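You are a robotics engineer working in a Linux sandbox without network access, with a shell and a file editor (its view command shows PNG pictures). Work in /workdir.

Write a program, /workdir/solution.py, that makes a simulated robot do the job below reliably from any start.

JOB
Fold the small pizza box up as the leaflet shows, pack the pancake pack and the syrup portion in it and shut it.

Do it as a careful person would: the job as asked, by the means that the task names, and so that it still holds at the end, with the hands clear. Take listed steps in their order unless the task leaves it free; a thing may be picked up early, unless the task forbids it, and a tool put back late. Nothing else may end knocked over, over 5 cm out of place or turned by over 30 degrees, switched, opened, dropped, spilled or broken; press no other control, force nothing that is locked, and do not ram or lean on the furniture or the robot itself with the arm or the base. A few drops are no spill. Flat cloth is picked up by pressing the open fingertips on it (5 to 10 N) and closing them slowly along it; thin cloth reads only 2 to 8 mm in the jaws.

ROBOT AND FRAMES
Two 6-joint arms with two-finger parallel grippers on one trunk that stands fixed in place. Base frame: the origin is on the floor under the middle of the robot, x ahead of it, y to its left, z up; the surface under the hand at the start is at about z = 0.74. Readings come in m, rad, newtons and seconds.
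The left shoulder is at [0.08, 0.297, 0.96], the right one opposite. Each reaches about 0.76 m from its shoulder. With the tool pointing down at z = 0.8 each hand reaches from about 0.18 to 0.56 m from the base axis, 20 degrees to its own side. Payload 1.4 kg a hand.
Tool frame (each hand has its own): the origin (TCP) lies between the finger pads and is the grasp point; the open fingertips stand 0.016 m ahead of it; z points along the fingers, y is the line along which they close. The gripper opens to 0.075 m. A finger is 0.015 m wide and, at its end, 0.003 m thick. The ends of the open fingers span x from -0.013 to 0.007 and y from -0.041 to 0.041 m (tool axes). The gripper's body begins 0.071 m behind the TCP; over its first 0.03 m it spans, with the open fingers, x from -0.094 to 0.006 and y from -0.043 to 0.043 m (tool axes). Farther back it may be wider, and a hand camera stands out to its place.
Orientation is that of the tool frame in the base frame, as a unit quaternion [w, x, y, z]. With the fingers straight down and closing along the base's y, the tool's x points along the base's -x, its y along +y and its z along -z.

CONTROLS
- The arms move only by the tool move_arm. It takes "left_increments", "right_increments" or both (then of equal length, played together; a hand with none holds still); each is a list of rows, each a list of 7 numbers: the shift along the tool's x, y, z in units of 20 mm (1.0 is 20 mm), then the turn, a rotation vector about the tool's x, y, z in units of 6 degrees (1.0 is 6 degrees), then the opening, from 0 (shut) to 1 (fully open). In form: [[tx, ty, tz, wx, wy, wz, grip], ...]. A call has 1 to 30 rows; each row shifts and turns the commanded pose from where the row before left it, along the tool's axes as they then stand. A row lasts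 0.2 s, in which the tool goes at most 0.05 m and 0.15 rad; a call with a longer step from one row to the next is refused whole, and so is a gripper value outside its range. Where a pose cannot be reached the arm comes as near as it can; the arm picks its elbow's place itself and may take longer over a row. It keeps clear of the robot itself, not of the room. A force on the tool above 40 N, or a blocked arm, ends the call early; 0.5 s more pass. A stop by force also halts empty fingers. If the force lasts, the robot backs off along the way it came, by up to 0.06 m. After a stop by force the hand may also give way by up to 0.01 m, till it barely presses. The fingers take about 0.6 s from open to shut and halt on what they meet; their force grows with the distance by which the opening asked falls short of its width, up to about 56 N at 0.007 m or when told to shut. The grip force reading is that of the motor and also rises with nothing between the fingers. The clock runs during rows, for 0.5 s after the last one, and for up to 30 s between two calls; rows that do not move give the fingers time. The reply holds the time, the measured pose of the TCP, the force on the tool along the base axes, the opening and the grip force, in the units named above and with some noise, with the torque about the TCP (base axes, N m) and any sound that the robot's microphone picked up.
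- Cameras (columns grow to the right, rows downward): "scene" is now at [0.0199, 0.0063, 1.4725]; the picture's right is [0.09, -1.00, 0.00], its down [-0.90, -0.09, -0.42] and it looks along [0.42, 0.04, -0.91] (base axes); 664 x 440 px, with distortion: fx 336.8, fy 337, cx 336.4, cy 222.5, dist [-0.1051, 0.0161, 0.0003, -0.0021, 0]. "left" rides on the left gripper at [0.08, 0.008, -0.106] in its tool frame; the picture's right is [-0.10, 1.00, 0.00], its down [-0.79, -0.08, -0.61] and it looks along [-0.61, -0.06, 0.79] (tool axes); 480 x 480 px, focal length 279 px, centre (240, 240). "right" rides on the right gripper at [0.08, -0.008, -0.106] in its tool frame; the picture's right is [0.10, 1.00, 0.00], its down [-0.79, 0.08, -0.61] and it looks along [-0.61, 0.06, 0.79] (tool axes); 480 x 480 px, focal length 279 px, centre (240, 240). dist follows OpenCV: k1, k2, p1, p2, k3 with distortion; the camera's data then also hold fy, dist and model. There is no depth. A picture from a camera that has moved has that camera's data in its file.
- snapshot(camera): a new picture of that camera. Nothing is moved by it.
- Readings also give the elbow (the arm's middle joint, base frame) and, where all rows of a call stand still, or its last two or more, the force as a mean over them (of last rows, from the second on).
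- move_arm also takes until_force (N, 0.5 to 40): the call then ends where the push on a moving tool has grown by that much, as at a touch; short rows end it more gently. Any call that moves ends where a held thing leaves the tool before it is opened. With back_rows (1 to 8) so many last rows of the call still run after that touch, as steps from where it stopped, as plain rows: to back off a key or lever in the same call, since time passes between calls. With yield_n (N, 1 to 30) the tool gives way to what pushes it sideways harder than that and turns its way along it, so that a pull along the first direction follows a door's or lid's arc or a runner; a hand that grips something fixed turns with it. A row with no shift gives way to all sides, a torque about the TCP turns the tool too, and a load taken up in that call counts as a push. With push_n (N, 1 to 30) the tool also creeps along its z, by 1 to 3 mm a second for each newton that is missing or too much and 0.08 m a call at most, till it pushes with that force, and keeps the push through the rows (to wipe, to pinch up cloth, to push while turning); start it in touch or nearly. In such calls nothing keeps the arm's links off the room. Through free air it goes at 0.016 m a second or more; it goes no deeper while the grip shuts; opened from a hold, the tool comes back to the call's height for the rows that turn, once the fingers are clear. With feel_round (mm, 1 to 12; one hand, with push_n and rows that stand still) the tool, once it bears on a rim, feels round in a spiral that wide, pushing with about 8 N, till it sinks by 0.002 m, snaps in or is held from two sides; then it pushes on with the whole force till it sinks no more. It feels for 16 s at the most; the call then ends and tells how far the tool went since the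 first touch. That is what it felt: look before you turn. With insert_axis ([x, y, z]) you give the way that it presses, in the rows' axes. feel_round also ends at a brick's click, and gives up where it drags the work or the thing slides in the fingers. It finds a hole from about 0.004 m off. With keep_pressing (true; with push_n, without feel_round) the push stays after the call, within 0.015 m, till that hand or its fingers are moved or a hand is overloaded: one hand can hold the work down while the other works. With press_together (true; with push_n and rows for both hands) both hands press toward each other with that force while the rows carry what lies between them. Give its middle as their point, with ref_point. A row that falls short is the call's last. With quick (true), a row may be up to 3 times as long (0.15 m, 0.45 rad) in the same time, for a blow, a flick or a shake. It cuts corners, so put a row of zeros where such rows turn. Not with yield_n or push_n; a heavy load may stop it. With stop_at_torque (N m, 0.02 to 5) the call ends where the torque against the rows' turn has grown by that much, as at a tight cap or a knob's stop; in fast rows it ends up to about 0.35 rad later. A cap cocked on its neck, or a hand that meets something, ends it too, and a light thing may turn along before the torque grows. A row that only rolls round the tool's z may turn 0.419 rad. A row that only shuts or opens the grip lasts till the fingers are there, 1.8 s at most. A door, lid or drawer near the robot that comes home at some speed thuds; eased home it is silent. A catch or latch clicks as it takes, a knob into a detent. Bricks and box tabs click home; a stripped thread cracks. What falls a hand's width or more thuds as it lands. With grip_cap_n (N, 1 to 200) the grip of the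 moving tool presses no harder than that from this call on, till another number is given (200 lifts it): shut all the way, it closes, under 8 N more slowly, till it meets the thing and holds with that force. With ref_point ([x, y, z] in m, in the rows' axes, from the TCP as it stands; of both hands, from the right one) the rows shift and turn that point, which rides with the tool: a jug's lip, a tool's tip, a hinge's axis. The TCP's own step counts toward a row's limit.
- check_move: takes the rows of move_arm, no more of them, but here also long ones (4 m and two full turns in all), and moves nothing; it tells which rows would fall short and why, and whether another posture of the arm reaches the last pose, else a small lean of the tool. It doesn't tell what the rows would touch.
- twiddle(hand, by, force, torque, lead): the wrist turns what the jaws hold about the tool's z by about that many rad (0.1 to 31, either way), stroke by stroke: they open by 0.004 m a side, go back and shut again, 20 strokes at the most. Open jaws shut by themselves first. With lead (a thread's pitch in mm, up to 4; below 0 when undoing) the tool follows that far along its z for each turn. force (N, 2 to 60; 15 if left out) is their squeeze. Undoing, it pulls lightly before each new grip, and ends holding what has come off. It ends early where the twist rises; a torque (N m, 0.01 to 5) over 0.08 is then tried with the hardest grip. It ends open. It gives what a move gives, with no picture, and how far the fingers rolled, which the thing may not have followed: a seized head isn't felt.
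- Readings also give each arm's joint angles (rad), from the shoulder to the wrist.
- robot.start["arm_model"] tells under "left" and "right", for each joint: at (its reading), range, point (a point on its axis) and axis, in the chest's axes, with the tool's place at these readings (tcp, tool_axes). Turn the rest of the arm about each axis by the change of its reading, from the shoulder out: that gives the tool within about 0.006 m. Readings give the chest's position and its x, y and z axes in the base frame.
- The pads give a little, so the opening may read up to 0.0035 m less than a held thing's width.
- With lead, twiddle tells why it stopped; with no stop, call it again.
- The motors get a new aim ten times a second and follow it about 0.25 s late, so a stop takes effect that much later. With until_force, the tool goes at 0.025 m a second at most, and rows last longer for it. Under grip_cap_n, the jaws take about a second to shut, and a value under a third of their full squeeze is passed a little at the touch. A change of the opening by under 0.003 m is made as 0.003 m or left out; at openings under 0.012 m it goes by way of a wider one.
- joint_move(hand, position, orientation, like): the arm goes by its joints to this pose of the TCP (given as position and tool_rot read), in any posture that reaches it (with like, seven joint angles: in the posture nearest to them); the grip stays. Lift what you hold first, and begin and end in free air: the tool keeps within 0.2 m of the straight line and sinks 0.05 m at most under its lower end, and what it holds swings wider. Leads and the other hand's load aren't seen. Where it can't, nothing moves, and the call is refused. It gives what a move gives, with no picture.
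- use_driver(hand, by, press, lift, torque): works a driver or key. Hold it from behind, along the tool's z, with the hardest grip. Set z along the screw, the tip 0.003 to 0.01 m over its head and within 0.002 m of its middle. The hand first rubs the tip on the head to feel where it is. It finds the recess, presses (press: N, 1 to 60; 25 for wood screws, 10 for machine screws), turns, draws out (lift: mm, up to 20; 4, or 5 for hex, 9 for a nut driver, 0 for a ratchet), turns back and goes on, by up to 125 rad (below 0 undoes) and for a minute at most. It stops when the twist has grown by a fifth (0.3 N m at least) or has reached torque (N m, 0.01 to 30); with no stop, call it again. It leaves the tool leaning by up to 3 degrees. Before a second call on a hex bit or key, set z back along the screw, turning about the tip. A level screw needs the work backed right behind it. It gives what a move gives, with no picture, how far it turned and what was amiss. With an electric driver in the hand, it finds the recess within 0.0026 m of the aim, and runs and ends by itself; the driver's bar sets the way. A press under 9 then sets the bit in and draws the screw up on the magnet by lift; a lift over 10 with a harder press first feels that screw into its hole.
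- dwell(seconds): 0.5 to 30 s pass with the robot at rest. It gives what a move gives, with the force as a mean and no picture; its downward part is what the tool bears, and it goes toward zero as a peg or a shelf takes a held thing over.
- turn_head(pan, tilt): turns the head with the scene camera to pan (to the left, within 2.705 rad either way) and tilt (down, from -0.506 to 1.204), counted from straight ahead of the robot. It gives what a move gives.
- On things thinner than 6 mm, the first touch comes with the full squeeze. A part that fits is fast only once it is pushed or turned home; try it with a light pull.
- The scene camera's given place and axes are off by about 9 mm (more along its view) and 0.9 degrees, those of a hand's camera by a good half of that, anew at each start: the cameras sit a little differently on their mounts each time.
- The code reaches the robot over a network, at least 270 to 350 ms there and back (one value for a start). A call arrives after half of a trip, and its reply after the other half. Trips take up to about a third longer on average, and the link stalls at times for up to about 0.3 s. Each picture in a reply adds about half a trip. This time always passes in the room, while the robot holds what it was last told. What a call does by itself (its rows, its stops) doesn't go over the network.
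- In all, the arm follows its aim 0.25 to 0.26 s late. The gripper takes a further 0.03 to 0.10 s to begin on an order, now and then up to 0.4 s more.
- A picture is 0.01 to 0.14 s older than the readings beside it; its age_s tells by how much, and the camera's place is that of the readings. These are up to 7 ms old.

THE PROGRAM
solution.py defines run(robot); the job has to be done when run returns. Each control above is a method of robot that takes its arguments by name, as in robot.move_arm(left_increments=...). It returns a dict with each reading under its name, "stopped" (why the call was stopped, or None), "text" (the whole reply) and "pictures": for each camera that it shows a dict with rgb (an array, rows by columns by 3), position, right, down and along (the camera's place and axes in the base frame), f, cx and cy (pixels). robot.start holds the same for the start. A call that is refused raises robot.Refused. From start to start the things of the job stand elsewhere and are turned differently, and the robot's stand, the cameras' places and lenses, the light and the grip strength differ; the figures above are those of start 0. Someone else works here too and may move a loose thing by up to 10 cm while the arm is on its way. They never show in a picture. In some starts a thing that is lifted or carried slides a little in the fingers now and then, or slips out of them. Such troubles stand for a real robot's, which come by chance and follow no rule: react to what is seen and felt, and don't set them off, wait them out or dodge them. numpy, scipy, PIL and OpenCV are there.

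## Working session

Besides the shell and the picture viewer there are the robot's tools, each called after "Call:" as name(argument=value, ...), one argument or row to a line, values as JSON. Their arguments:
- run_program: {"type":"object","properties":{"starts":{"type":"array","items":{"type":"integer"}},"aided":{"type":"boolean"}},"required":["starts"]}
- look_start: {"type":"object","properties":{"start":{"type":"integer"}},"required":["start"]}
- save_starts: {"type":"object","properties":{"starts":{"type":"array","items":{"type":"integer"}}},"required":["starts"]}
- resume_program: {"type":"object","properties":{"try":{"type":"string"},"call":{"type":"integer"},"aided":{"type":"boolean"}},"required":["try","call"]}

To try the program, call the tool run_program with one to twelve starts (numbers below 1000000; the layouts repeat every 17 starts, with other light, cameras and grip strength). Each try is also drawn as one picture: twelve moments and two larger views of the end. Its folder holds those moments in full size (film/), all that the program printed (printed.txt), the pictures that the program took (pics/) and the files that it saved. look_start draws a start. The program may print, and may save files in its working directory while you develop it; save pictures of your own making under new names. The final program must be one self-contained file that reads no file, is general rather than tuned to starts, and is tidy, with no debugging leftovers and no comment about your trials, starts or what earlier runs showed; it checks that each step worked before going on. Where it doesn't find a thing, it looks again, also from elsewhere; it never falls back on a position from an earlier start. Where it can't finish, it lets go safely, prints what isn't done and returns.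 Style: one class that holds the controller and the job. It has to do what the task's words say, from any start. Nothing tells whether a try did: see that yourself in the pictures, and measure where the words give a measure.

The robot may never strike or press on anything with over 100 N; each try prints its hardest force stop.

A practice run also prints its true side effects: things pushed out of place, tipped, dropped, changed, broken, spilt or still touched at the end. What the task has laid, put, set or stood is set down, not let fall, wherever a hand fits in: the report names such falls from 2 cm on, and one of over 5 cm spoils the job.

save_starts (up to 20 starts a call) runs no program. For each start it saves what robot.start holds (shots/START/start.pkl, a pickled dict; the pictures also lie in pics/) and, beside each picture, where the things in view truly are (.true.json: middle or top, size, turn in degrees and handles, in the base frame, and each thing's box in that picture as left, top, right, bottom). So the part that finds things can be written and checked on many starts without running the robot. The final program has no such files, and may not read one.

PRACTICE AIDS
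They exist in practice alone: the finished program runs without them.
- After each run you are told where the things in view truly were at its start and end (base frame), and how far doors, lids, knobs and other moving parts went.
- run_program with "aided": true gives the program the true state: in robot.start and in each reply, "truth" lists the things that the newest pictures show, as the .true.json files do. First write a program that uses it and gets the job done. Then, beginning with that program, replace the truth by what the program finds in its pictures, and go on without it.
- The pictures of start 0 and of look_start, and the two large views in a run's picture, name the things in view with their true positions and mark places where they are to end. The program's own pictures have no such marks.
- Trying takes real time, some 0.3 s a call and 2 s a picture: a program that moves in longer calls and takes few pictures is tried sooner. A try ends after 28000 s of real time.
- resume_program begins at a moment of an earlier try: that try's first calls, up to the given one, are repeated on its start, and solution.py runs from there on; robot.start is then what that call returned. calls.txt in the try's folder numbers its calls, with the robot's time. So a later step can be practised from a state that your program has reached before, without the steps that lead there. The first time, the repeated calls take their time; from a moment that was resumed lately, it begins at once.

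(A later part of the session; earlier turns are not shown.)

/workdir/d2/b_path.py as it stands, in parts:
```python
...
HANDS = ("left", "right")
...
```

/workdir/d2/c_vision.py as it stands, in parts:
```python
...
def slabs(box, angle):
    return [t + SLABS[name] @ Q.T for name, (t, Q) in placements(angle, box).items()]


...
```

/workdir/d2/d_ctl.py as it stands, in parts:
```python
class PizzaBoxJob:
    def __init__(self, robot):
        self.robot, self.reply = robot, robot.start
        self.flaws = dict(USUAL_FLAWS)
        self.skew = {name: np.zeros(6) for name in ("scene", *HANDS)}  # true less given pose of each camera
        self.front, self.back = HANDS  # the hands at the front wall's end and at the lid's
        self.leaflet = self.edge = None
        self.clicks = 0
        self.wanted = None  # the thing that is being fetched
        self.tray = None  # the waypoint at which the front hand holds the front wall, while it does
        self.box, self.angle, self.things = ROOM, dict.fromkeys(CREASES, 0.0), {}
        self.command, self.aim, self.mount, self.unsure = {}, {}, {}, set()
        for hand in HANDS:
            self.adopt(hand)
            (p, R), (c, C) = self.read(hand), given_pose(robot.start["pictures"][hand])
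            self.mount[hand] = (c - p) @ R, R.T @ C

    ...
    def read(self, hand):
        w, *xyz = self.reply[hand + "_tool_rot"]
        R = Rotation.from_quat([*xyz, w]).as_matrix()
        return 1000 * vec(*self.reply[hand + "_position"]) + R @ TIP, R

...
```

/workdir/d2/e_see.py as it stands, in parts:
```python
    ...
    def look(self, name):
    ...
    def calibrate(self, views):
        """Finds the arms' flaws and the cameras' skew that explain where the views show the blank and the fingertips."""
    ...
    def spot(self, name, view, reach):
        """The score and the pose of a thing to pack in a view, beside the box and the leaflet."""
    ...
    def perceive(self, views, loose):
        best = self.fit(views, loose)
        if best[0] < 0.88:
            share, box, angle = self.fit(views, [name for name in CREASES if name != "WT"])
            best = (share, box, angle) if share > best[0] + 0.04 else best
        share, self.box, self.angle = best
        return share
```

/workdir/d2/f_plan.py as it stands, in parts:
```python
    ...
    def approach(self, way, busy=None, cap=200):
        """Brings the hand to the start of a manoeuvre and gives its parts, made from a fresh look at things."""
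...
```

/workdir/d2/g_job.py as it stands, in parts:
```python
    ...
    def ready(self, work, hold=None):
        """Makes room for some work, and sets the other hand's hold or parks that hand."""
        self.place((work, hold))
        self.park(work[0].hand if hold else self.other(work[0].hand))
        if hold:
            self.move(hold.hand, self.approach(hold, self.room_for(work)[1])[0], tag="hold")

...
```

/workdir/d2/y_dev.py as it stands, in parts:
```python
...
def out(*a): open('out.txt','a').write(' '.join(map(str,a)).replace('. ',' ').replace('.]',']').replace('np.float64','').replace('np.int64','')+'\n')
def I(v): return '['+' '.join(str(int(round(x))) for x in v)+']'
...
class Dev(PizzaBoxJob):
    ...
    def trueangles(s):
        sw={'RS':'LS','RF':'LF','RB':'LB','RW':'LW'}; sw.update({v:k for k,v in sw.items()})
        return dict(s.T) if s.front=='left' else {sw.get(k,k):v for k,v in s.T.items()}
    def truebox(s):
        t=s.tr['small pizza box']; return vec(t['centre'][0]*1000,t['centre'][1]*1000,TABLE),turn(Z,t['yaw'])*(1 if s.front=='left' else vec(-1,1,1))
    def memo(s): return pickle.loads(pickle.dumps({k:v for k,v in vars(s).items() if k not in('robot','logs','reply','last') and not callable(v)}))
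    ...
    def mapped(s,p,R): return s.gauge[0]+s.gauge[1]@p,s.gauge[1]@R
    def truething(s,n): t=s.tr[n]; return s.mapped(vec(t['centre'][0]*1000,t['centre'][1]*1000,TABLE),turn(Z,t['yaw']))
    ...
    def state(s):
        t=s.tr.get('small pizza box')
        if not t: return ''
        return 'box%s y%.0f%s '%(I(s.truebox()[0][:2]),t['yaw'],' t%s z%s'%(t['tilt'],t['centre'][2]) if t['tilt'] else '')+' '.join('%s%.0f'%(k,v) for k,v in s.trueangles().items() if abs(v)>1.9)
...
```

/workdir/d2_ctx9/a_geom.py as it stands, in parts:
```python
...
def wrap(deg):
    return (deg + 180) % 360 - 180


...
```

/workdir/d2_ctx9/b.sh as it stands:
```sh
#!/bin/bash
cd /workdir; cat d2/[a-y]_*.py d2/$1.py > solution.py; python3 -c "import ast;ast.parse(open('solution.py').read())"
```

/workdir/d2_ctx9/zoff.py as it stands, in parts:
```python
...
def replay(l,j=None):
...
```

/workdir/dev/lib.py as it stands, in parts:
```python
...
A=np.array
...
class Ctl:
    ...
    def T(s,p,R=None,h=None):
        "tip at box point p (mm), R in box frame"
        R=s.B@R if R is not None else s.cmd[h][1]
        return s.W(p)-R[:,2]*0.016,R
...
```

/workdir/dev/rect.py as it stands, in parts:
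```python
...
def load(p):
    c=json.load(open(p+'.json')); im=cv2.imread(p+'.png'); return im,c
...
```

```bash
cd /workdir; cat d2/g_job.py
```

```text
    # ---- The steps of the leaflet

    def holding(self, hand, y, press, away=15):
        """A hold on the card's middle line, the hand leaning toward its own end of the box."""
        lean, headings = (away, (160, 190, 130)) if hand == self.front else (-away, (215, 190, 240))
        return Way(hand, lambda *R: [pin(vec(0, y, 3), turn(X, lean) @ down(*R), press)], [(h, p) for p in (18, 8, 26) for h in headings])

    def ready(self, work, hold=None):
        """Makes room for some work, and sets the other hand's hold or parks that hand."""
        self.place((work, hold))
        self.park(work[0].hand if hold else self.other(work[0].hand))
        if hold:
            self.move(hold.hand, self.approach(hold, self.room_for(work)[1])[0], tag="hold")

    def take(self, hand, path, cap=200):
        """Ends a path with card between the jaws."""
        self.move(hand, path, cap, "take")
        if self.width(hand) < 0.8:
            raise Mishap("the card is not in the jaws")

    def slope(self, names):
        return max(0, sum(self.angle[name] for name in names))

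    def prising(self, hand, names, out, length, spots):
        return Way(hand, lambda crease, R0: prise(crease, out, length, R0, min(20, self.slope(names))), spots)

    def prise_up(self, way, names, enough):
        """Bends a panel that lies flat till it stays high enough for a finger to get under its edge."""
        for k in range(4):
            if self.slope(names) > enough:
                return
            plant, roll, leave = self.approach(way._replace(options=way.options[2 * k:] + way.options[:2 * k]))
            self.move(way.hand, plant + roll, 16, "roll")
            self.move(way.hand, leave)
            self.see(**{names[0]: self.angle[names[0]] + 12})
        raise Mishap("an edge won't rise")

    def either(self, job):
        """Makes ready for a job of one manoeuvre with whichever hand has more room for it, and gives that manoeuvre."""
        jobs = [job(hand) for hand in (self.back, self.front)]
        self.place(*jobs)
        work, _ = max(jobs, key=lambda job: min(20, self.room_for(*job)[0]))
        self.park(self.other(work[0].hand))
        return work[0]

    def side_job(self, name, hand, stage):
        out = X if name == "RS" else -X

        def fold(crease, R0):
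            take, radius = clamp(crease, out, 51, R0, np.clip(self.angle[name], 16, 66), 20)
            return take, swing(crease, out, radius, R0, 70, 138, 80), [step(width=36, rows=3), step(by=60 * Z)]

        end = 1 if hand == self.back else -1
        spots = [(81.5 * out + y * end * Y, down(-90 * end, lean)) for y in (0, 35, -35, 62, -62) for lean in (20, 28, 12)]
        return [self.prising(hand, [name], out, 51, spots) if stage == "lift" else Way(hand, fold, spots)], None

    def fold_side(self):
        room = lambda name: max(self.room_for(*self.side_job(name, hand, "fold"))[0] for hand in HANDS)
        name = max((name for name in ("RS", "LS") if self.angle[name] < 60), key=lambda name: (self.angle[name] > 15, min(12, room(name))))
        if self.angle[name] < 16:
            self.prise_up(self.either(lambda hand: self.side_job(name, hand, "lift")), [name], 16)
        way = self.either(lambda hand: self.side_job(name, hand, "fold"))
        take, fold, leave = self.approach(way)
        self.take(way.hand, take)
        self.move(way.hand, fold[:len(fold) // 2 + 2], tag="fold")
        self.move(way.hand, fold[len(fold) // 2 + 2:] + leave)
        self.see(**{name: 76})

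    def ear(self, name, tops=(135, 125, 105, 85), start=None):
        side, end = 1 if name[0] == "R" else -1, 1 if name[1] == "B" else -1

        def make(top, lean, flip):
            up, inward = hinge(side * X, min(84, self.angle[name[0] + "S"] + 3))
            foot = vec(81.5 * side, 83.2 * end, 1.5) + 24 * up
            return twist(foot, up, end * Y, inward, 38, 25, flip, lean, self.angle[name] if start is None else start, top, 60)

        return Way(self.back if end > 0 else self.front, make, product(tops, (0, 15, -15), (1, -1)))

    def ear_job(self, names):
        hold = self.holding(self.front, -170, 12) if names[0][1] == "B" else self.holding(self.back, 170, 12)
        return [self.ear(name, *more) for name in names for more in (([85], 0), ([130], 42))], hold

    def fold_ears(self, names):
        _, hold = job = self.ear_job(names)
        self.ready(*job)
        for name in names + names:
            if self.angle[name] < 64:
                way = self.ear(name) if self.angle[name] < 30 else self.ear(name, (135, 125))
                take, fold, leave = self.approach(way)
                self.take(way.hand, take)
                self.move(way.hand, fold, tag="twist")
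                self.move(way.hand, leave)
                self.see(**{name: 60})
        self.move(hold.hand, UNPIN)

    def front_ways(self):
        def make(crease, R0):
            take, reach = clamp(crease, -Y, 52, R0, np.clip(self.slope(("IW", "WT")), 17, 55), 30)
            rise = [step(on_front(wall, bend, reach - 3.4), turn(-X, wall + bend - 90) @ R0, M=-100 * X, F=hinge(-Y, wall)[1], rows=1)
                    for wall, bend in between((0, 60), (92, 25))] + [step(M=-100 * X, F=2 * Y, rows=3)]
            return take, rise, [step(on_front(60, 30, reach - 3.4), R0, rows=6), step(width=50, rows=3), step(by=45 * Z)]

        spots = [(vec(0, -141, 0), down(180, pitch)) for pitch in (15, 22, 8)]
        return Way(self.front, make, spots), self.prising(self.front, ("IW", "WT"), -Y, 52, spots), self.holding(self.back, 72, 18, 25)

    def raise_front(self):
        way, lift, hold = self.front_ways()
        if self.slope(("IW", "WT")) < 16:
            self.ready([lift, way])
            self.prise_up(lift, ("IW", "WT"), 16)
        self.ready([way], hold)
        take, rise, leave = self.approach(way)
        self.take(way.hand, take)
        self.move(way.hand, rise, tag="rise")
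        self.move(way.hand, leave)
        self.move(hold.hand, UNPIN)
        self.see(FW=44, IW=20)

    def rolling(self):
        def steady(lean):
            return [side_grip("LS", self.angle["LS"], 50, lean)[0] + [on_side("LS", 90, 50, lean, F=-3 * Z, rows=3), step(F=-9 * Z, rows=2)]]

        return [Way(self.front, lambda: roll_over(self.angle["FW"], self.slope(("IW", "WT"))), [()])], Way(self.back, steady, product((25, 18, 32)))

    def seating(self, y=-87):
        return Way(self.back, lambda heading, x: [pin(vec(x, y, 55), down(heading, 8, 27), 8), [step(F=-19 * Z), step(F=-19 * Z, rows=2)]],
                   product((245, 232, 220), (-55, -40)))

    def seat_tabs(self):
        """While the front hand pinches the front wall, the other presses on its top till the tabs click home."""
        y = -87
        for _ in range(5):
            self.move(self.front, [step(width=0, rows=5)], 10)
            touch, press = self.approach(self.seating(y))
            self.move(self.back, touch, tag="seat")
            tip, clicks = (self.pose(self.back)[0] - self.box[0]) @ self.box[1], self.clicks
            if tip[2] > 45:
                self.move(self.back, press, tag="seat")
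                for force in (21, 24, 24):
                    if self.clicks == clicks:
                        self.move(self.front, [step(width=17, rows=4)], tag="ease")
                        self.move(self.back, [step(F=-force * Z, rows=2)], tag="seat")
                    if self.clicks == clicks:
                        self.move(self.front, [step(width=0, rows=6)], 10, tag="nip")
            else:
                y -= 3.5 * np.sign(tip[1] + 83)
            self.move(self.back, UNPIN)
            if self.clicks > clicks:
                return

    def lock_front(self):
        (way,), hold = job = self.rolling()
        self.ready(*job)
        push, over, pinch = self.approach(way)
        self.move(way.hand, push, tag="push")
        self.move(way.hand, over[:7], tag="over")
        self.move(way.hand, over[7:], tag="over")
        self.take(way.hand, pinch)
        self.move(hold.hand, [step(rows=2), step(width=30, rows=3), step(by=60 * Z)])
        self.tray = pinch[0]
        self.see(RS=88, LS=88, RF=90, LF=90, FW=90, WT=68, IW=111)
        self.place(([self.seating()], None))
        self.seat_tabs()
        self.free_tray()
        self.see(WT=82, IW=98)
        if self.angle["FW"] > 80:
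            self.ready([self.pressing(-83, 55, 30)])
            self.press(-83, 55, 30)
            self.see(WT=89, IW=91)

    def pressing(self, y, z, force):
        return Way(self.front, lambda pitch: [pin(vec(0, y, z), down(-90, pitch), force) + [step(F=-force * Z, rows=2)]], product((0, -8, 8)))

    def press(self, *where):
        self.move(self.front, self.approach(self.pressing(*where))[0], tag="press")
        self.move(self.front, UNPIN)

    def grip_tray(self):
        """The front hand holds the tray from now on."""
        if not self.tray:
            path, = self.approach(Way(self.front, lambda pitch: [tray_grip(pitch)], product((15, 25, 5))))
            self.take(self.front, path, TRAY_GRIP)
            self.tray = dict(path[0], **path[1], width=0)

    def free_tray(self):
        if self.tray:
            self.tray = None
            self.move(self.front, [step(width=40, rows=3), step(by=60 * Z)])

    def back_ways(self):
        def make(crease, R0):
            take, reach = clamp(crease, Y, 42.3, R0, np.clip(self.angle["FL"], 19, 55), 32)
            return (take, lift_lid(R0, reach, (0, 0, 58), (30, 10, 15), (50, 10, -5), (62, 10, -10), (34, 4, 12)),
                    lift_lid(R0, reach, (34, 4, 12), (60, 10, -5), (92, 12, -12), (48, 5, 5)) + [step(width=40, rows=3), step(by=45 * hinge(Y, 60)[0])])

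        spots = [(vec(0, 300.7, 0), down(180, pitch)) for pitch in (20, 28, 12)]
        return Way(self.back, make, spots, 2), self.prising(self.back, ["FL"], Y, 42.3, spots), Way(self.front, tuck, product((22, 15, 28)))

    def raise_back(self):
        self.free_tray()
        way, lift, ears = self.back_ways()
        if self.angle["FL"] < 18:
            self.ready([lift, way])
            self.prise_up(lift, ["FL"], 18)
        self.place(([way], ears))
        self.park(self.front)
        take, first, second = self.approach(way)
        self.take(way.hand, take)
        self.angle.update(FL=58)
        self.move(ears.hand, self.approach(ears, self.rows(way.hand, first))[0], tag="tuck")
        self.move(way.hand, first, tag="first")
        self.angle.update(BW=34, LID=4, FL=12, RB=80, LB=80)
        self.move(ears.hand, UNTUCK)
        self.grip_tray()
        self.move(way.hand, second[:-2], tag="second")
        self.move(way.hand, second[-2:])
        self.see(BW=36, LID=5, FL=10)

    def shoving(self, lid):
        def make(pitch):
            first = shove(pitch, self.angle["BW"], self.angle["LID"], 145, 18)
            stops = [(55, 14, 130, 30), (75, 18, 105, 42), (88, 24, 85, 50), (90, lid, 75, lid + 22)]
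            back = [(88, 0.75 * lid, 85, 50), (75, 0.55 * lid, 105, 42), (50, 0.4 * lid, 130, 30), (32, 0.3 * lid, 145, 22)]
            return [[dict(first, p=first["p"] + vec(0, 30, -15)), dict(first, speed=10)] + [shove(pitch, *stop, 1.5, speed=15) for stop in stops],
                    [shove(pitch, *stop, speed=20) for stop in back] + [step(by=40 * Y)]]

        return Way(self.back, make, product((20, 28, 12)))

    def ridge_hold(self):
        return Way(self.front, lambda pitch: [pin(vec(0, -84, 56), turn(X, 35) @ down(180, pitch), 14)], product((10, 20, 0)))

    def set_back(self):
        """Pushes the lid from behind till the back wall stands and the lid leans over the tray."""
        way, hold = self.shoving(32 if self.angle["RW"] > 30 else 52), self.ridge_hold()
        self.place(([way], hold))
        self.free_tray()
        self.move(hold.hand, self.approach(hold, self.room_for([way])[1])[0], tag="hold")
        push, ease = self.approach(way)
        self.move(self.back, push, tag="shove")
        self.move(self.back, ease)
        self.move(hold.hand, UNPIN)
        self.see(BW=40, LID=20)

    def wing(self, name):
        def make(end, lean, flip):
            out, (p, up, inward) = X if name == "RW" else -X, on_lid(self.angle["BW"], self.angle["LID"], 118)
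            return twist(p + 77.2 * out, up, out, inward, 26, 30, flip, lean, self.angle[name], end, 130)

        return Way(self.back, make, product((138, 128), (30, 22) if name == "RW" else (20, 10, 30, 0), (1, -1)))

    def flap(self):
        return Way(self.back, lambda end, pitch: bend_flap(self.angle["BW"], self.angle["LID"], self.angle["FL"], pitch, end), product((115, 105), (35, 45, 25)))

    def fold_flap(self, name, way, rest):
        self.grip_tray()
        self.place(([way], None))
        take, fold, leave = self.approach(way)
        self.take(way.hand, take)
        self.move(way.hand, fold, tag="fold")
        self.move(way.hand, leave)
        self.see(**{name: rest})

    def fetching(self, name, hand):
        size, (goal, facings) = SIZES[name], BERTHS[name]

        def make(pitch, swing, facing):
            origin, axes = self.things[name]
            along = axes[:, 0] @ self.box[1]
            return fetch((origin - self.box[0]) @ self.box[1] + 6 * Z, np.degrees(np.arctan2(along[1], along[0])) + swing, goal + 9 * Z, facing, pitch, size[1])

        return Way(hand, make, product((0, 10, -10, 20, -20), range(0, 360, 180 if size[0] > size[1] else 45), facings))

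    def putting(self, name):
        way = self.fetching(name, "left" if self.things[name][0][1] > 0 else "right")
        return Way(way.hand, lambda *option: way.make(*option)[2:], [option for option in way.options if option[1] == 0], 0)

    def pack(self, name):
        self.place(([self.putting(other) for other in self.things] + list(self.closing_ways()), None))
        self.free_tray()
        self.wanted = name
        way = max((self.fetching(name, hand) for hand in HANDS), key=lambda way: self.choose(way)[0] + 5 * (way.hand == self.putting(name).hand))
        self.park(self.other(way.hand))
        take, lift, put, leave = self.approach(way)
        self.move(way.hand, take, SOFT_GRIP, "take")
        self.carry(name, way.hand, lift)
        self.travel(way.hand, put[0], cap=SOFT_GRIP)
        self.carry(name, way.hand, put)
        self.move(way.hand, leave, SOFT_GRIP, "leave")
        del self.things[name]
        self.see(FW=90)

    def carry(self, name, hand, path):
        if abs(self.width(hand) - SIZES[name][1]) > 12:
            raise Mishap(f"the {name} is not in the jaws")
        self.move(hand, path, SOFT_GRIP, "carry")

    def closing_ways(self):
        return (Way(self.back, lambda lean: far_cradle(self.angle["BW"], self.angle["LID"], lean), product((5, 15, -5)), 1),
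                Way(self.front, near_cradle, product((50, 40, 60)), 0),
                Way(self.front, lambda pitch: shut(max(50, self.angle["LID"]), pitch), product((15, 25, 5)), 0),
                Way(self.back, backstop, product((36, 30)), 0))

    def together(self, back, front, tag):
        self.move(self.back, back, tag=tag, **{self.front: front})

    def lower_lid(self):
        if self.slope(("BW", "LID")) < 24:
            self.set_back()
        far, near, *_ = work = self.closing_ways()
        hold = self.ridge_hold()
        self.place((list(work), hold))
        self.free_tray()
        self.park(self.back)
        self.move(hold.hand, self.approach(hold, self.room_for([far])[1])[0], tag="hold")
        rise, *mine = self.approach(far)
        self.move(self.back, rise, tag="rise")
        self.angle.update(BW=90, LID=33, RB=90, LB=90)
        self.move(self.front, [step(F=-6 * Z), step(rows=2), step(by=vec(0, -25, 25), speed=10)])
        reach, *others = self.approach(near)
        self.move(self.front, reach, tag="near")
        for back, front in zip(mine, others):
            self.together(back, front, "wings")
        self.see(LID=55, RW=87, LW=87)

    def shut_lid(self):
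        *_, way, stop = self.closing_ways()
        reach, *mine = self.approach(stop)
        self.move(self.back, reach, tag="stop")
        reach, *others = self.approach(way)
        self.move(self.front, reach, tag="lip")
        for back, front in zip(mine, others):
            self.together(back, front, "shut")
        self.see(LID=85, FL=90)

    def press_lid(self):
        """The fingertips press on the lid's edge till they meet the top of the front wall beside it."""
        self.park(self.back)
        self.press(-76, 56, 14)
        self.park(self.front)
        self.see(LID=89)

    # ---- The whole job

    def let_go(self):
        self.tray = None
        for hand in HANDS:
            self.play({hand: sample(self.aim[hand], [step(rows=2), step(width=max(40, self.width(hand) + 8), rows=3), step(by=50 * Z, speed=15)], ROOM)})
        self.park(*HANDS)

    def attempt(self, what, done, act, *arguments):
        """Does a step till it is seen to be done."""
        self.note("==", what, self.ncall)
        for _ in range(4):
            if done():
                return
            try:
                act(*arguments)
            except Mishap as mishap:
                print(f"{what}: {mishap}")
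                self.note("MISHAP", mishap)
                self.let_go()
                self.see()
        if not done():
            raise Unfinished(what)

    def prepare(self):
        self.park(*HANDS)
        views = [self.survey()]
        self.things = {name: self.spot(name, views[0], 700)[1] for name in SIZES}
        self.calibrate(views + self.tour("left") + self.tour("right"))
        self.see()

    def steps(self):
        past = lambda limit, *names: lambda: min(self.angle[name] for name in names) > limit
        return [("folding the first side up", lambda: past(60, "RS")() or past(60, "LS")(), self.fold_side),
                ("folding the second side up", past(60, "RS", "LS"), self.fold_side),
                ("folding the front ears in", past(62, "RF", "LF"), self.fold_ears, ["RF", "LF"]),
                ("folding the back ears in", past(62, "RB", "LB"), self.fold_ears, ["RB", "LB"]),
                ("raising the front wall", past(32, "FW"), self.raise_front),
                ("locking the front wall", past(80, "FW", "IW"), self.lock_front),
                ("raising the back wall", past(20, "BW"), self.raise_back),
                ("creasing the lid", lambda: self.slope(("BW", "LID")) > 42, self.set_back),
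                ("folding the first wing", past(55, "RW"), lambda: self.fold_flap("RW", self.wing("RW"), 72)),
                ("folding the second wing", past(55, "LW"), lambda: self.fold_flap("LW", self.wing("LW"), 72)),
                ("folding the flap", past(45, "FL"), lambda: self.fold_flap("FL", self.flap(), 60)),
                *[("packing the " + name, lambda name=name: name not in self.things, self.pack, name) for name in SIZES],
                ("steering the wings in", past(45, "LID"), self.lower_lid),
                ("steering the flap in", past(78, "LID"), self.shut_lid),
                ("pressing the lid shut", past(87, "LID"), self.press_lid)]
```

```bash
cd /workdir; cat d2/y_dev.py d2/e1.py d2/e3.py d2/zoff.py d2/o.sh d2/lg.py d2/m.py d2/ovl.py; cat tmp/v2.py
```

```text
import pickle,time
np.set_printoptions(precision=0,suppress=True,linewidth=200)
SHORT={'right side':'RS','left side':'LS','right front ear':'RF','left front ear':'LF','right back ear':'RB','left back ear':'LB','front wall':'FW','wall top':'WT','inner wall':'IW','back wall':'BW','lid':'LID','right lid wing':'RW','left lid wing':'LW','lid flap':'FL'}
def out(*a): open('out.txt','a').write(' '.join(map(str,a)).replace('. ',' ').replace('.]',']').replace('np.float64','').replace('np.int64','')+'\n')
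def I(v): return '['+' '.join(str(int(round(x))) for x in v)+']'
QUIET=True
CAMS=('scene','left','right')
class Dev(PizzaBoxJob):
    def __init__(s,robot):
        s.logs=[]; s.T={k:0 for k in SHORT.values()}; s.tr={}; s.ncall=0; s.fresh=set(); s.front,s.back=HANDS
        class Rb:
            start=robot.start if len(robot.start.get('pictures',()))==3 else pickle.load(open('/workdir/shots/15/start.pkl','rb')); Refused=robot.Refused
            def __getattr__(_,k):
                def f(**a):
                    r=getattr(robot,k)(**a); s.ncall+=1; s.absorb(r); s.last=r; return r
                return f
        s.absorb(robot.start)
        PizzaBoxJob.__init__(s,Rb())
    def absorb(s,r):
        s.fresh=set()
        for t in r.get('truth') or []:
            n=t['name'].replace('small pizza box ',''); s.tr[n]=t; s.fresh.add(SHORT.get(n,n))
            if n in SHORT: s.T[SHORT[n]]=t['now']
    def trueangles(s):
        sw={'RS':'LS','RF':'LF','RB':'LB','RW':'LW'}; sw.update({v:k for k,v in sw.items()})
        return dict(s.T) if s.front=='left' else {sw.get(k,k):v for k,v in s.T.items()}
    def truebox(s):
        t=s.tr['small pizza box']; return vec(t['centre'][0]*1000,t['centre'][1]*1000,TABLE),turn(Z,t['yaw'])*(1 if s.front=='left' else vec(-1,1,1))
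    def memo(s): return pickle.loads(pickle.dumps({k:v for k,v in vars(s).items() if k not in('robot','logs','reply','last') and not callable(v)}))
    def look(s,name):
        v=PizzaBoxJob.look(s,name)
        s.logs.append(dict(cam=name,n=s.ncall,pic=s.last['pictures'][name],r={k:x for k,x in s.reply.items() if k not in('pictures','truth','arm_model','text')},memo=s.memo()))
        return v
    def calibrate(s,views):
        PizzaBoxJob.calibrate(s,views); c,C=s.truebox(); Q=s.box[1]@C.T; s.gauge=(s.box[0]-Q@c,Q); out('gauge',I(s.box[0]-c),'chi2 %.1f'%(s.debug**2).mean(),len(views))
    def mapped(s,p,R): return s.gauge[0]+s.gauge[1]@p,s.gauge[1]@R
    def truething(s,n): t=s.tr[n]; return s.mapped(vec(t['centre'][0]*1000,t['centre'][1]*1000,TABLE),turn(Z,t['yaw']))
    def see(s,**guess):
        s.angle.update(guess); s.guess=guess
        for c in CAMS: s.look(c)
        s.box=s.mapped(*s.truebox()); s.angle=s.trueangles()
        for n in s.things: s.things[n]=s.truething(n)
        if guess: out('   see[%d]'%s.ncall,s.state())
    def state(s):
        t=s.tr.get('small pizza box')
        if not t: return ''
        return 'box%s y%.0f%s '%(I(s.truebox()[0][:2]),t['yaw'],' t%s z%s'%(t['tilt'],t['centre'][2]) if t['tilt'] else '')+' '.join('%s%.0f'%(k,v) for k,v in s.trueangles().items() if abs(v)>1.9)
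    def note(s,*a): out('  #',*a)
    def audit(s,rows):
        m=s.margins(rows); bad={('%s %s'%(k[0][0],k[1]) if k!='arms' else k):int(v) for k,v in m.items() if v<5}
        if bad: out('  tight',bad)
    def show(s,rows,tag,halted):
        r=s.reply; s.logs.append(dict(tag=tag,n=s.ncall,memo=s.memo(),r={k:v for k,v in r.items() if k not in('pictures','truth','text')}))
        if tag in('','travel') and not halted and 'heard' not in r: return
        o='%s[%d]'%(tag,s.ncall); c,B=s.box
        for h in rows:
            p,R=s.pose(h); o+=' %s%s e%s F%s'%(h[0],I((p-c)@B),I((p-s.aim[h][0])@B),I(-vec(*r[h+'_ft_force'])@B))
            if s.width(h)>.5: o+=' w%.0f/%.0f'%(s.width(h),r[h+'_finger_force'])
            e=np.degrees(logm(R@s.aim[h][1].T))@B
            if abs(e).max()>2.5: o+=' r'+I(e)
        ex=[(k[:25],str(r[k])[:70]) for k in r if k not in s.robot.start and not any(w in k for w in('allow','mean','so far','truth','stopped'))]
        out(o,'|',s.state(),ex or '',(r['stopped'] or '')[:70])
    def resume(s,run,n):
        import glob
        l=[l for l in pickle.load(open(glob.glob('/workdir/runs/%s*/log.pkl'%run)[0],'rb')) if l['n']<=n][-1]
        vars(s).update(l['memo']); s.clicks=getattr(s,'clicks',0); s.wanted=getattr(s,'wanted',None); s.ncall=n; s.reply=l['r']
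    def save(s): pickle.dump(s.logs,open('log.pkl','wb'))
def run(robot):
    j=Dev(robot); t=time.time()
    try: experiment(j)
    except Unfinished as e: out('UNFINISHED',e)
    except Exception: import traceback; out(''.join(traceback.format_exc().splitlines(True)[-9:]))
    finally: out('END robot %.0f s, real %.0f s, cpu %.0f s, calls %d'%(j.reply['time_s'],time.time()-t,time.process_time(),j.ncall)); j.save()
    if QUIET:
        try: j.show=j.audit=j.note=lambda *a:0; j.let_go(); robot.turn_head(pan=2.5,tilt=-.4)
        except Exception: pass
def experiment(j):
    j.prepare()
    for s in j.steps(): j.attempt(*s)
CAMS=('scene',)
def experiment(j):
    j.resume(*RES)
    for s in j.steps()[6:]:
        if not s[1](): j.note("==",s[0],j.ncall); s[2](*s[3:])
# offline job object
import glob,pickle
src=''.join(open(f).read() for f in sorted(glob.glob('/workdir/d2/[a-y]_*.py')))
exec(compile(src,'src','exec'),globals())
def out(*a): pass
def offline(n=15):
    class Rb: start=pickle.load(open(f'/workdir/shots/{n}/start.pkl','rb')); Refused=Exception
    j=Dev(Rb()); side={'left':1,'right':-1}
    for h in HANDS: j.aim[h]=(vec(270,420*side[h],960),down(30*side[h],5),np.zeros(6),75)
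    return j
def replay(l,j=None):
    "the job as it stood at a logged look, and that view"
    keep=j is not None
    j=j or offline(15)
    if not keep: 
        m=pickle.loads(pickle.dumps(l['memo']))
        if 'tr' not in m: m['tr']=m.pop('things'); m['angle'].pop('floor')
        vars(j).update(m)
    j.reply=l['r']
    class Rb:
        def snapshot(_,camera): return dict(pictures={camera:l['pic']})
    j.robot=Rb(); return j,PizzaBoxJob.look(j,l['cam'])
#!/bin/bash
d=$(ls -d /workdir/runs/* | tail -1); [ -n "$1" ] && d=$(ls -d /workdir/runs/${1} /workdir/runs/${1}* 2>/dev/null | head -1); echo $d; cut -c1-${2:-220} $d/out.txt
# lg.py run n0 n1 : per-call readings in the box frame
import sys
exec(open('/workdir/d2/zoff.py').read())
np.set_printoptions(precision=1); L=pickle.load(open(glob.glob('/workdir/runs/%s*/log.pkl'%sys.argv[1])[-1],'rb')); a,b=int(sys.argv[2]),int(sys.argv[3]); j=offline(15); prev={}
for l in L:
    if 'tag' not in l: continue
    vars(j).update(l['memo']); j.reply=r=l['r']; c,B=j.box; o='%s[%d]'%(l['tag'],l['n'])
    for h in HANDS:
        moved=h not in prev or np.abs(prev[h]-j.command[h][0]).max()>1e-6; prev[h]=j.command[h][0]
        if not moved and len(sys.argv)<5: continue
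        p,R=j.pose(h); w=j.width(h)
        o+=' %s%s tips%s%s e%s F%s w%.1f/%.0f r%s'%(h[0],I((p-c)@B),np.round((p+R[:,1]*w/2-c)@B,1),np.round((p-R[:,1]*w/2-c)@B,1),I((p-j.aim[h][0])@B),I(-vec(*r[h+'_ft_force'])@B),w,r[h+'_finger_force'],I(np.degrees(logm(R@j.aim[h][1].T))@B))
    if a<=l['n']<=b: print(o,j.state()[:60])
import sys,glob,cv2,numpy as np
# montage of a run's pictures: m.py run [pattern] [cols] [height]
d=sorted(glob.glob(f'/workdir/runs/{sys.argv[1]}*'))[-1]; pats=(sys.argv[2] if len(sys.argv)>2 else '').split(',')
fs=[f for f in sorted(glob.glob(d+'/pics/*.png')) if any(p in f.split('/')[-1] for p in pats)]; cols=int(sys.argv[3]) if len(sys.argv)>3 else 4; H=int(sys.argv[4]) if len(sys.argv)>4 else 360
ims=[]
for f in fs:
    im=cv2.imread(f)
    if im.shape[1]>500: im=im[20:400,140:520]
    im=cv2.resize(im,(H,H),interpolation=cv2.INTER_CUBIC if H>im.shape[0] else cv2.INTER_AREA); cv2.putText(im,f.split('/')[-1][:-4],(4,14),0,.5,(0,255,255),1); ims.append(im)
ims+=[0*ims[0]]*(-len(ims)%cols)
cv2.imwrite('/workdir/tmp/a.png',np.vstack([np.hstack(ims[i:i+cols]) for i in range(0,len(ims),cols)]))
import pickle,sys
exec(open('d2/a_geom.py').read())
A=np.array
def proj(cam,X):
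    z=np.maximum(X[...,2],1e-3); x=X[...,0]/z; y=X[...,1]/z
    k1,k2,p1,p2,k3=cam['dist']; r=np.minimum(x*x+y*y,2.5); d=1+r*(k1+r*(k2+r*k3))
    return np.stack([cam['f']*x*d+cam['cx']-.5,cam['fy']*y*d+cam['cy']-.5],-1),cam['f']*d/z
ims=[]
for st in (0,5,6,3):
    s=pickle.load(open(f'shots/{st}/start.pkl','rb')); cam=s['pictures']['scene']; S=3
    im=cv2.resize(np.clip(cam['rgb'][...,::-1]/255.,0,1)**.6*255,None,fx=S,fy=S,interpolation=cv2.INTER_CUBIC).clip(0,255).astype(np.uint8)
    for h in FOOT:
        w=s[h+'_tool_rot']; R=Rotation.from_quat([*w[1:],w[0]]).as_matrix(); p=A(s[h+'_position'])*1000+R@TIP
        q,m=inverse(h,p,R); print(q.round(3),s[h+'_joint angles'],np.abs(forward(h,q)[0][3][0]-p).max())
        C=(hull(h,q)-A(cam['position'])*1000)@A([cam['right'],cam['down'],cam['along']]).T; uv,k=proj(cam,C)
        for a,b in zip(uv,k*HULL[:,4]): cv2.circle(im,tuple((a*S+1).astype(int)),int(b*S),(0,255,0),1,cv2.LINE_AA)
    ims.append(im)
cv2.imwrite('tmp/a.png',np.vstack([np.hstack([ims[0][:750,:900],ims[1][100:850,650:1550]]),np.hstack([ims[2][100:850,400:1300],ims[3][200:950,1092:]])]))
import sys
exec(open('/workdir/d2/zoff.py').read())
def sees(run):
    L=pickle.load(open('/workdir/runs/%s/log.pkl'%run,'rb'))
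    for i,l in enumerate(L[:-3]):
        if l.get('cam')=='scene' and 'guess' in l['memo'] and L[i+1].get('cam')=='left' and L[i+2].get('cam')=='right': yield L[i:i+3]
def test(ls):
    j,v=replay(ls[0]); views=[v]+[replay(l,j)[1] for l in ls[1:]]
    t=offline(15); vars(t).update(ls[2]['memo']); box=t.mapped(*t.truebox()); A=t.trueangles()
    fr=set().union(*[l['memo']['fresh'] for l in ls])
    if t.front!='left': fr={ {'R':'L','L':'R'}[k[0]]+k[1] if k in('RS','LS','RF','LF','RB','LB','RW','LW') else k for k in fr}
    g=[k for k in j.guess if k!='WT']; t0=time.time(); sh=j.perceive(views,g)
    d=(j.box[0]-box[0])@box[1]; Q=box[1].T@j.box[1]; dy=np.degrees(np.arctan2(Q[1,0],Q[0,0]))
    e={k:j.angle[k]-A[k] for k in A if k in fr}
    if 'IW' in e: e['IW']+=j.angle['WT']-A['WT']
    e.pop('WT',0)
    return j,views,dict(n=ls[0]['n'],d=d[:2],dy=dy,sh=sh,e=e,A=A,g=g,t=time.time()-t0,bf='small pizza box' in fr)
if __name__=='__main__':
  for run in sys.argv[1:]:
    R=[test(ls)[2] for ls in sees(run)]
    ok=[r for r in R if r['bf']]
    print(run,len(R),'pos rms %.1f yaw %.2f share p5 %.2f t %.1f'%(np.sqrt(np.mean([r['d']@r['d'] for r in ok])),np.std([r['dy'] for r in ok]),np.percentile([r['sh'] for r in R],5),np.mean([r['t'] for r in R])),
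      ' '.join('%s%.1f'%(k,np.median([abs(r['e'][k]) for r in R if k in r['e'] and abs(r['A'][k])>5] or [0])) for k in CREASES))
    for r in R:
        bad={k:'%d(%d)'%(v+r['A'][k],r['A'][k]) for k,v in r['e'].items() if abs(v)>6}
        if bad or r['bf'] and(np.abs(r['d']).max()>3 or abs(r['dy'])>1.2): print('  ',r['n'],I(r['d']),'%.1f sh%.2f'%(r['dy'],r['sh']),','.join(r['g']),*['%s=%s'%kv for kv in bad.items()])
```

```bash
cd /workdir; cat > tmp/v3.py <<'E'
import sys
exec(open('/workdir/d2/zoff.py').read())
for run in sys.argv[1:]:
    L=pickle.load(open('/workdir/runs/%s/log.pkl'%run,'rb')); res={}
    for l in [l for l in L if 'cam' in l and 'guess' in l['memo']][::2]:
        j,v=replay(l)
        for n in list(j.things):
            if n not in l['memo']['fresh']: continue
            t0=time.time(); sc,(p,R)=j.spot(n,v,130); P,Q=j.truething(n); dy=wrap(2*np.degrees(np.arctan2(*(Q.T@R)[1::-1,0])))/2*(n[0]=='p')
            res.setdefault((n,l['cam']=='scene'),[]).append((sc,np.linalg.norm(p-P),abs(dy),time.time()-t0))
    for k,r in res.items():
        r=np.array(r); print(run,k,len(r),'t%.2f'%r[:,3].mean(),' | '.join('%.1f+:n%d d%.0f/%.0f y%.0f'%(a,m.sum(),np.median(r[m,1]),r[m,1].max(),r[m,2].max()) for a,b in((-9,.3),(.3,.5),(.5,.6),(.6,.7),(.7,2)) for m in [(r[:,0]>=a)&(r[:,0]<b)] if m.any()))
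E
python3 tmp/v3.py 107_start2 107_start3 107_start11 107_start9 107_start16
```

```text
107_start2 ('pancake pack', True) 30 t0.21 -9.0+:n5 d46/81 y87 | 0.3+:n9 d4/44 y87 | 0.5+:n6 d0/4 y3 | 0.6+:n1 d4/4 y0 | 0.7+:n9 d0/0 y0
107_start2 ('syrup portion', True) 35 t0.02 -9.0+:n7 d89/883 y0 | 0.3+:n5 d5/134 y0 | 0.5+:n1 d3/3 y0 | 0.6+:n4 d3/4 y0 | 0.7+:n18 d3/3 y0
107_start2 ('pancake pack', False) 60 t0.18 -9.0+:n46 d106/148 y87 | 0.3+:n1 d0/0 y0 | 0.5+:n2 d6/9 y9 | 0.6+:n1 d16/16 y3 | 0.7+:n10 d0/8 y3
107_start2 ('syrup portion', False) 68 t0.03 -9.0+:n50 d112/769 y0 | 0.3+:n3 d5/6 y0 | 0.6+:n2 d3/3 y0 | 0.7+:n13 d3/7 y0
107_start3 ('pancake pack', True) 27 t0.22 -9.0+:n12 d89/106 y90 | 0.3+:n1 d8/8 y9 | 0.6+:n1 d4/4 y3 | 0.7+:n13 d4/4 y3
107_start3 ('syrup portion', True) 28 t0.02 -9.0+:n2 d59/115 y0 | 0.3+:n2 d2/3 y0 | 0.5+:n1 d3/3 y0 | 0.6+:n2 d3/3 y0 | 0.7+:n21 d3/3 y0
107_start3 ('pancake pack', False) 44 t0.18 -9.0+:n27 d79/153 y87 | 0.3+:n3 d6/30 y69 | 0.6+:n3 d2/2 y0 | 0.7+:n11 d2/2 y3
107_start3 ('syrup portion', False) 58 t0.03 -9.0+:n44 d93/146 y0 | 0.3+:n1 d2/2 y0 | 0.5+:n2 d3/3 y0 | 0.6+:n8 d3/3 y0 | 0.7+:n3 d0/3 y0
107_start11 ('pancake pack', True) 25 t0.24 -9.0+:n11 d64/133 y87 | 0.3+:n2 d23/45 y84 | 0.5+:n3 d5/25 y9 | 0.6+:n2 d5/5 y3 | 0.7+:n7 d5/5 y3
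107_start11 ('syrup portion', True) 29 t0.03 -9.0+:n3 d57/63 y0 | 0.3+:n3 d5/5 y0 | 0.5+:n4 d4/5 y0 | 0.6+:n1 d3/3 y0 | 0.7+:n18 d3/3 y0
107_start11 ('pancake pack', False) 46 t0.21 -9.0+:n37 d85/151 y87 | 0.3+:n1 d31/31 y66 | 0.6+:n8 d5/10 y6
107_start11 ('syrup portion', False) 57 t0.03 -9.0+:n34 d115/150 y0 | 0.3+:n1 d9/9 y0 | 0.5+:n1 d5/5 y0 | 0.6+:n1 d42/42 y0 | 0.7+:n20 d7/42 y0
107_start9 ('pancake pack', True) 41 t0.20 -9.0+:n20 d77/141 y78 | 0.3+:n8 d7/11 y18 | 0.6+:n1 d4/4 y1 | 0.7+:n12 d4/4 y0
107_start9 ('syrup portion', True) 35 t0.03 -9.0+:n4 d40/88 y0 | 0.3+:n10 d5/699 y0 | 0.5+:n5 d3/5 y0 | 0.6+:n2 d3/3 y0 | 0.7+:n14 d5/5 y0
107_start9 ('pancake pack', False) 78 t0.20 -9.0+:n47 d110/152 y87 | 0.3+:n19 d45/52 y90 | 0.5+:n8 d3/7 y9 | 0.6+:n2 d5/7 y6 | 0.7+:n2 d4/4 y3
107_start9 ('syrup portion', False) 74 t0.03 -9.0+:n64 d103/631 y0 | 0.3+:n3 d1/3 y0 | 0.5+:n1 d1/1 y0 | 0.6+:n2 d3/5 y0 | 0.7+:n4 d1/1 y0
107_start16 ('pancake pack', True) 30 t0.21 -9.0+:n4 d63/130 y84 | 0.3+:n4 d5/9 y9 | 0.6+:n1 d5/5 y3 | 0.7+:n21 d1/1 y3
107_start16 ('syrup portion', True) 26 t0.03 -9.0+:n4 d71/124 y0 | 0.3+:n7 d5/6 y0 | 0.5+:n2 d2/2 y0 | 0.6+:n1 d2/2 y0 | 0.7+:n12 d2/2 y0
107_start16 ('pancake pack', False) 59 t0.19 -9.0+:n45 d53/150 y90 | 0.3+:n10 d27/58 y78 | 0.5+:n2 d3/4 y0 | 0.6+:n1 d5/5 y0 | 0.7+:n1 d5/5 y9
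107_start16 ('syrup portion', False) 50 t0.03 -9.0+:n44 d91/147 y0 | 0.3+:n3 d2/104 y0 | 0.5+:n1 d3/3 y0 | 0.6+:n1 d11/11 y0 | 0.7+:n1 d8/8 y0
```

```bash
cd /workdir; python3 - <<'E'
import re
p='d2/e_see.py'; s=open(p).read()
s+='''
    def faces_box(self, hand):
        (p, R), (c, C) = self.pose(hand), self.mount[hand]
        local = (np.concatenate(slabs(self.box, self.angle)) - p - R @ c) @ R @ C
        return (np.abs(local[:, :2]).max(1) < 0.8 * local[:, 2]).mean() > 0.15

    def see(self, **guess):
        """Looks at the box and the things. The creases named have just been worked, and may stand near the angles given."""
        self.angle.update(guess)
        views = [self.look(name) for name in ("scene", *filter(self.faces_box, HANDS))]
        self.share = self.perceive(views, [name for name in guess if name != "WT"])
        for name in self.things:
            score, pose = max((self.spot(name, view, 130) for view in views), key=lambda found: found[0])
            if score > 0.58:
                self.things[name] = pose
'''
open(p,'w').write(s)
p='d2/y_dev.py'; s=open(p).read()
a=s.index('    def see(s,**guess):'); b=s.index('    def state(s):')
s=s[:a]+'''    def see(s,**guess):
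        s.angle.update(guess); s.guess=guess; k=len(s.logs); was=s.box[0]
        PizzaBoxJob.see(s,**guess)
        fr=set().union(*[l['memo']['fresh'] for l in s.logs[k:]]); s.logs.append(dict(n=s.ncall,memo=s.memo(),r=s.logs[-1]['r'],seen=1)); bad=''
        if s.tr:
            if s.front!='left': fr={ {'R':'L','L':'R'}[k[0]]+k[1] if k in('RS','LS','RF','LF','RB','LB','RW','LW') else k for k in fr}
            box=s.mapped(*s.truebox()); A=s.trueangles(); d=(s.box[0]-box[0])@box[1]; Q=box[1].T@s.box[1]; dy=np.degrees(np.arctan2(Q[1,0],Q[0,0]))
            e={k:s.angle[k]-A[k] for k in A if k in fr}
            if 'IW' in e: e['IW']+=s.angle['WT']-A['WT']
            e.pop('WT',0); bad=' '.join('%s%+d'%kv for kv in e.items() if abs(kv[1])>5)
            if 'small pizza box' in fr and (np.abs(d).max()>3 or abs(dy)>1.2): bad+=' d%s y%.1f'%(I(d[:2]),dy)
            for n in s.things:
                d=np.linalg.norm(s.things[n][0]-s.truething(n)[0])
                if n in fr and d>12: bad+=' %s%d'%(n[:3],d)
        if np.linalg.norm(was-s.box[0])>12: bad+=' MOVED%d'%np.linalg.norm(was-s.box[0])
        if guess or bad or s.share<.8: out('   see[%d]'%s.ncall,s.state() if s.tr else ' '.join('%s%.0f'%(k,v) for k,v in s.angle.items() if abs(v)>3),'sh%.2f'%s.share,'ERR '+bad if bad else '')
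'''+s[b:]
s=s.replace("    def calibrate(s,views):\n        PizzaBoxJob.calibrate(s,views); c,C","    def calibrate(s,views):\n        PizzaBoxJob.calibrate(s,views)\n        if not s.tr: return\n        c,C")
open(p,'w').write(s)
p='d2/g_job.py'; s=open(p).read()
s=s.replace('''        self.ready(*job)
        push, over, pinch = self.approach(way)''','''        self.ready(*job)
        self.angle.update(LS=90, LF=85)
        push, over, pinch = self.approach(way)''')
s=s.replace('''self.see(RS=88, LS=88, RF=90, LF=90, FW=90, WT=68, IW=111)''','''self.angle.update(RS=88, LS=88, RF=90, LF=90, FW=90, WT=68, IW=111)
        self.see()''')
s=s.replace("self.see(WT=82, IW=98)","self.angle.update(WT=82, IW=98)\n        self.see()").replace("self.see(WT=89, IW=91)","self.angle.update(WT=88, IW=92)\n            self.see()")
s=s.replace("self.see(FW=90)","self.see()")
open(p,'w').write(s)
E
sed -i 's/        self.clicks = 0/        self.clicks, self.share = 0, 1/' d2/d_ctl.py; d2/b.sh e1
```

```text
(no output)
```

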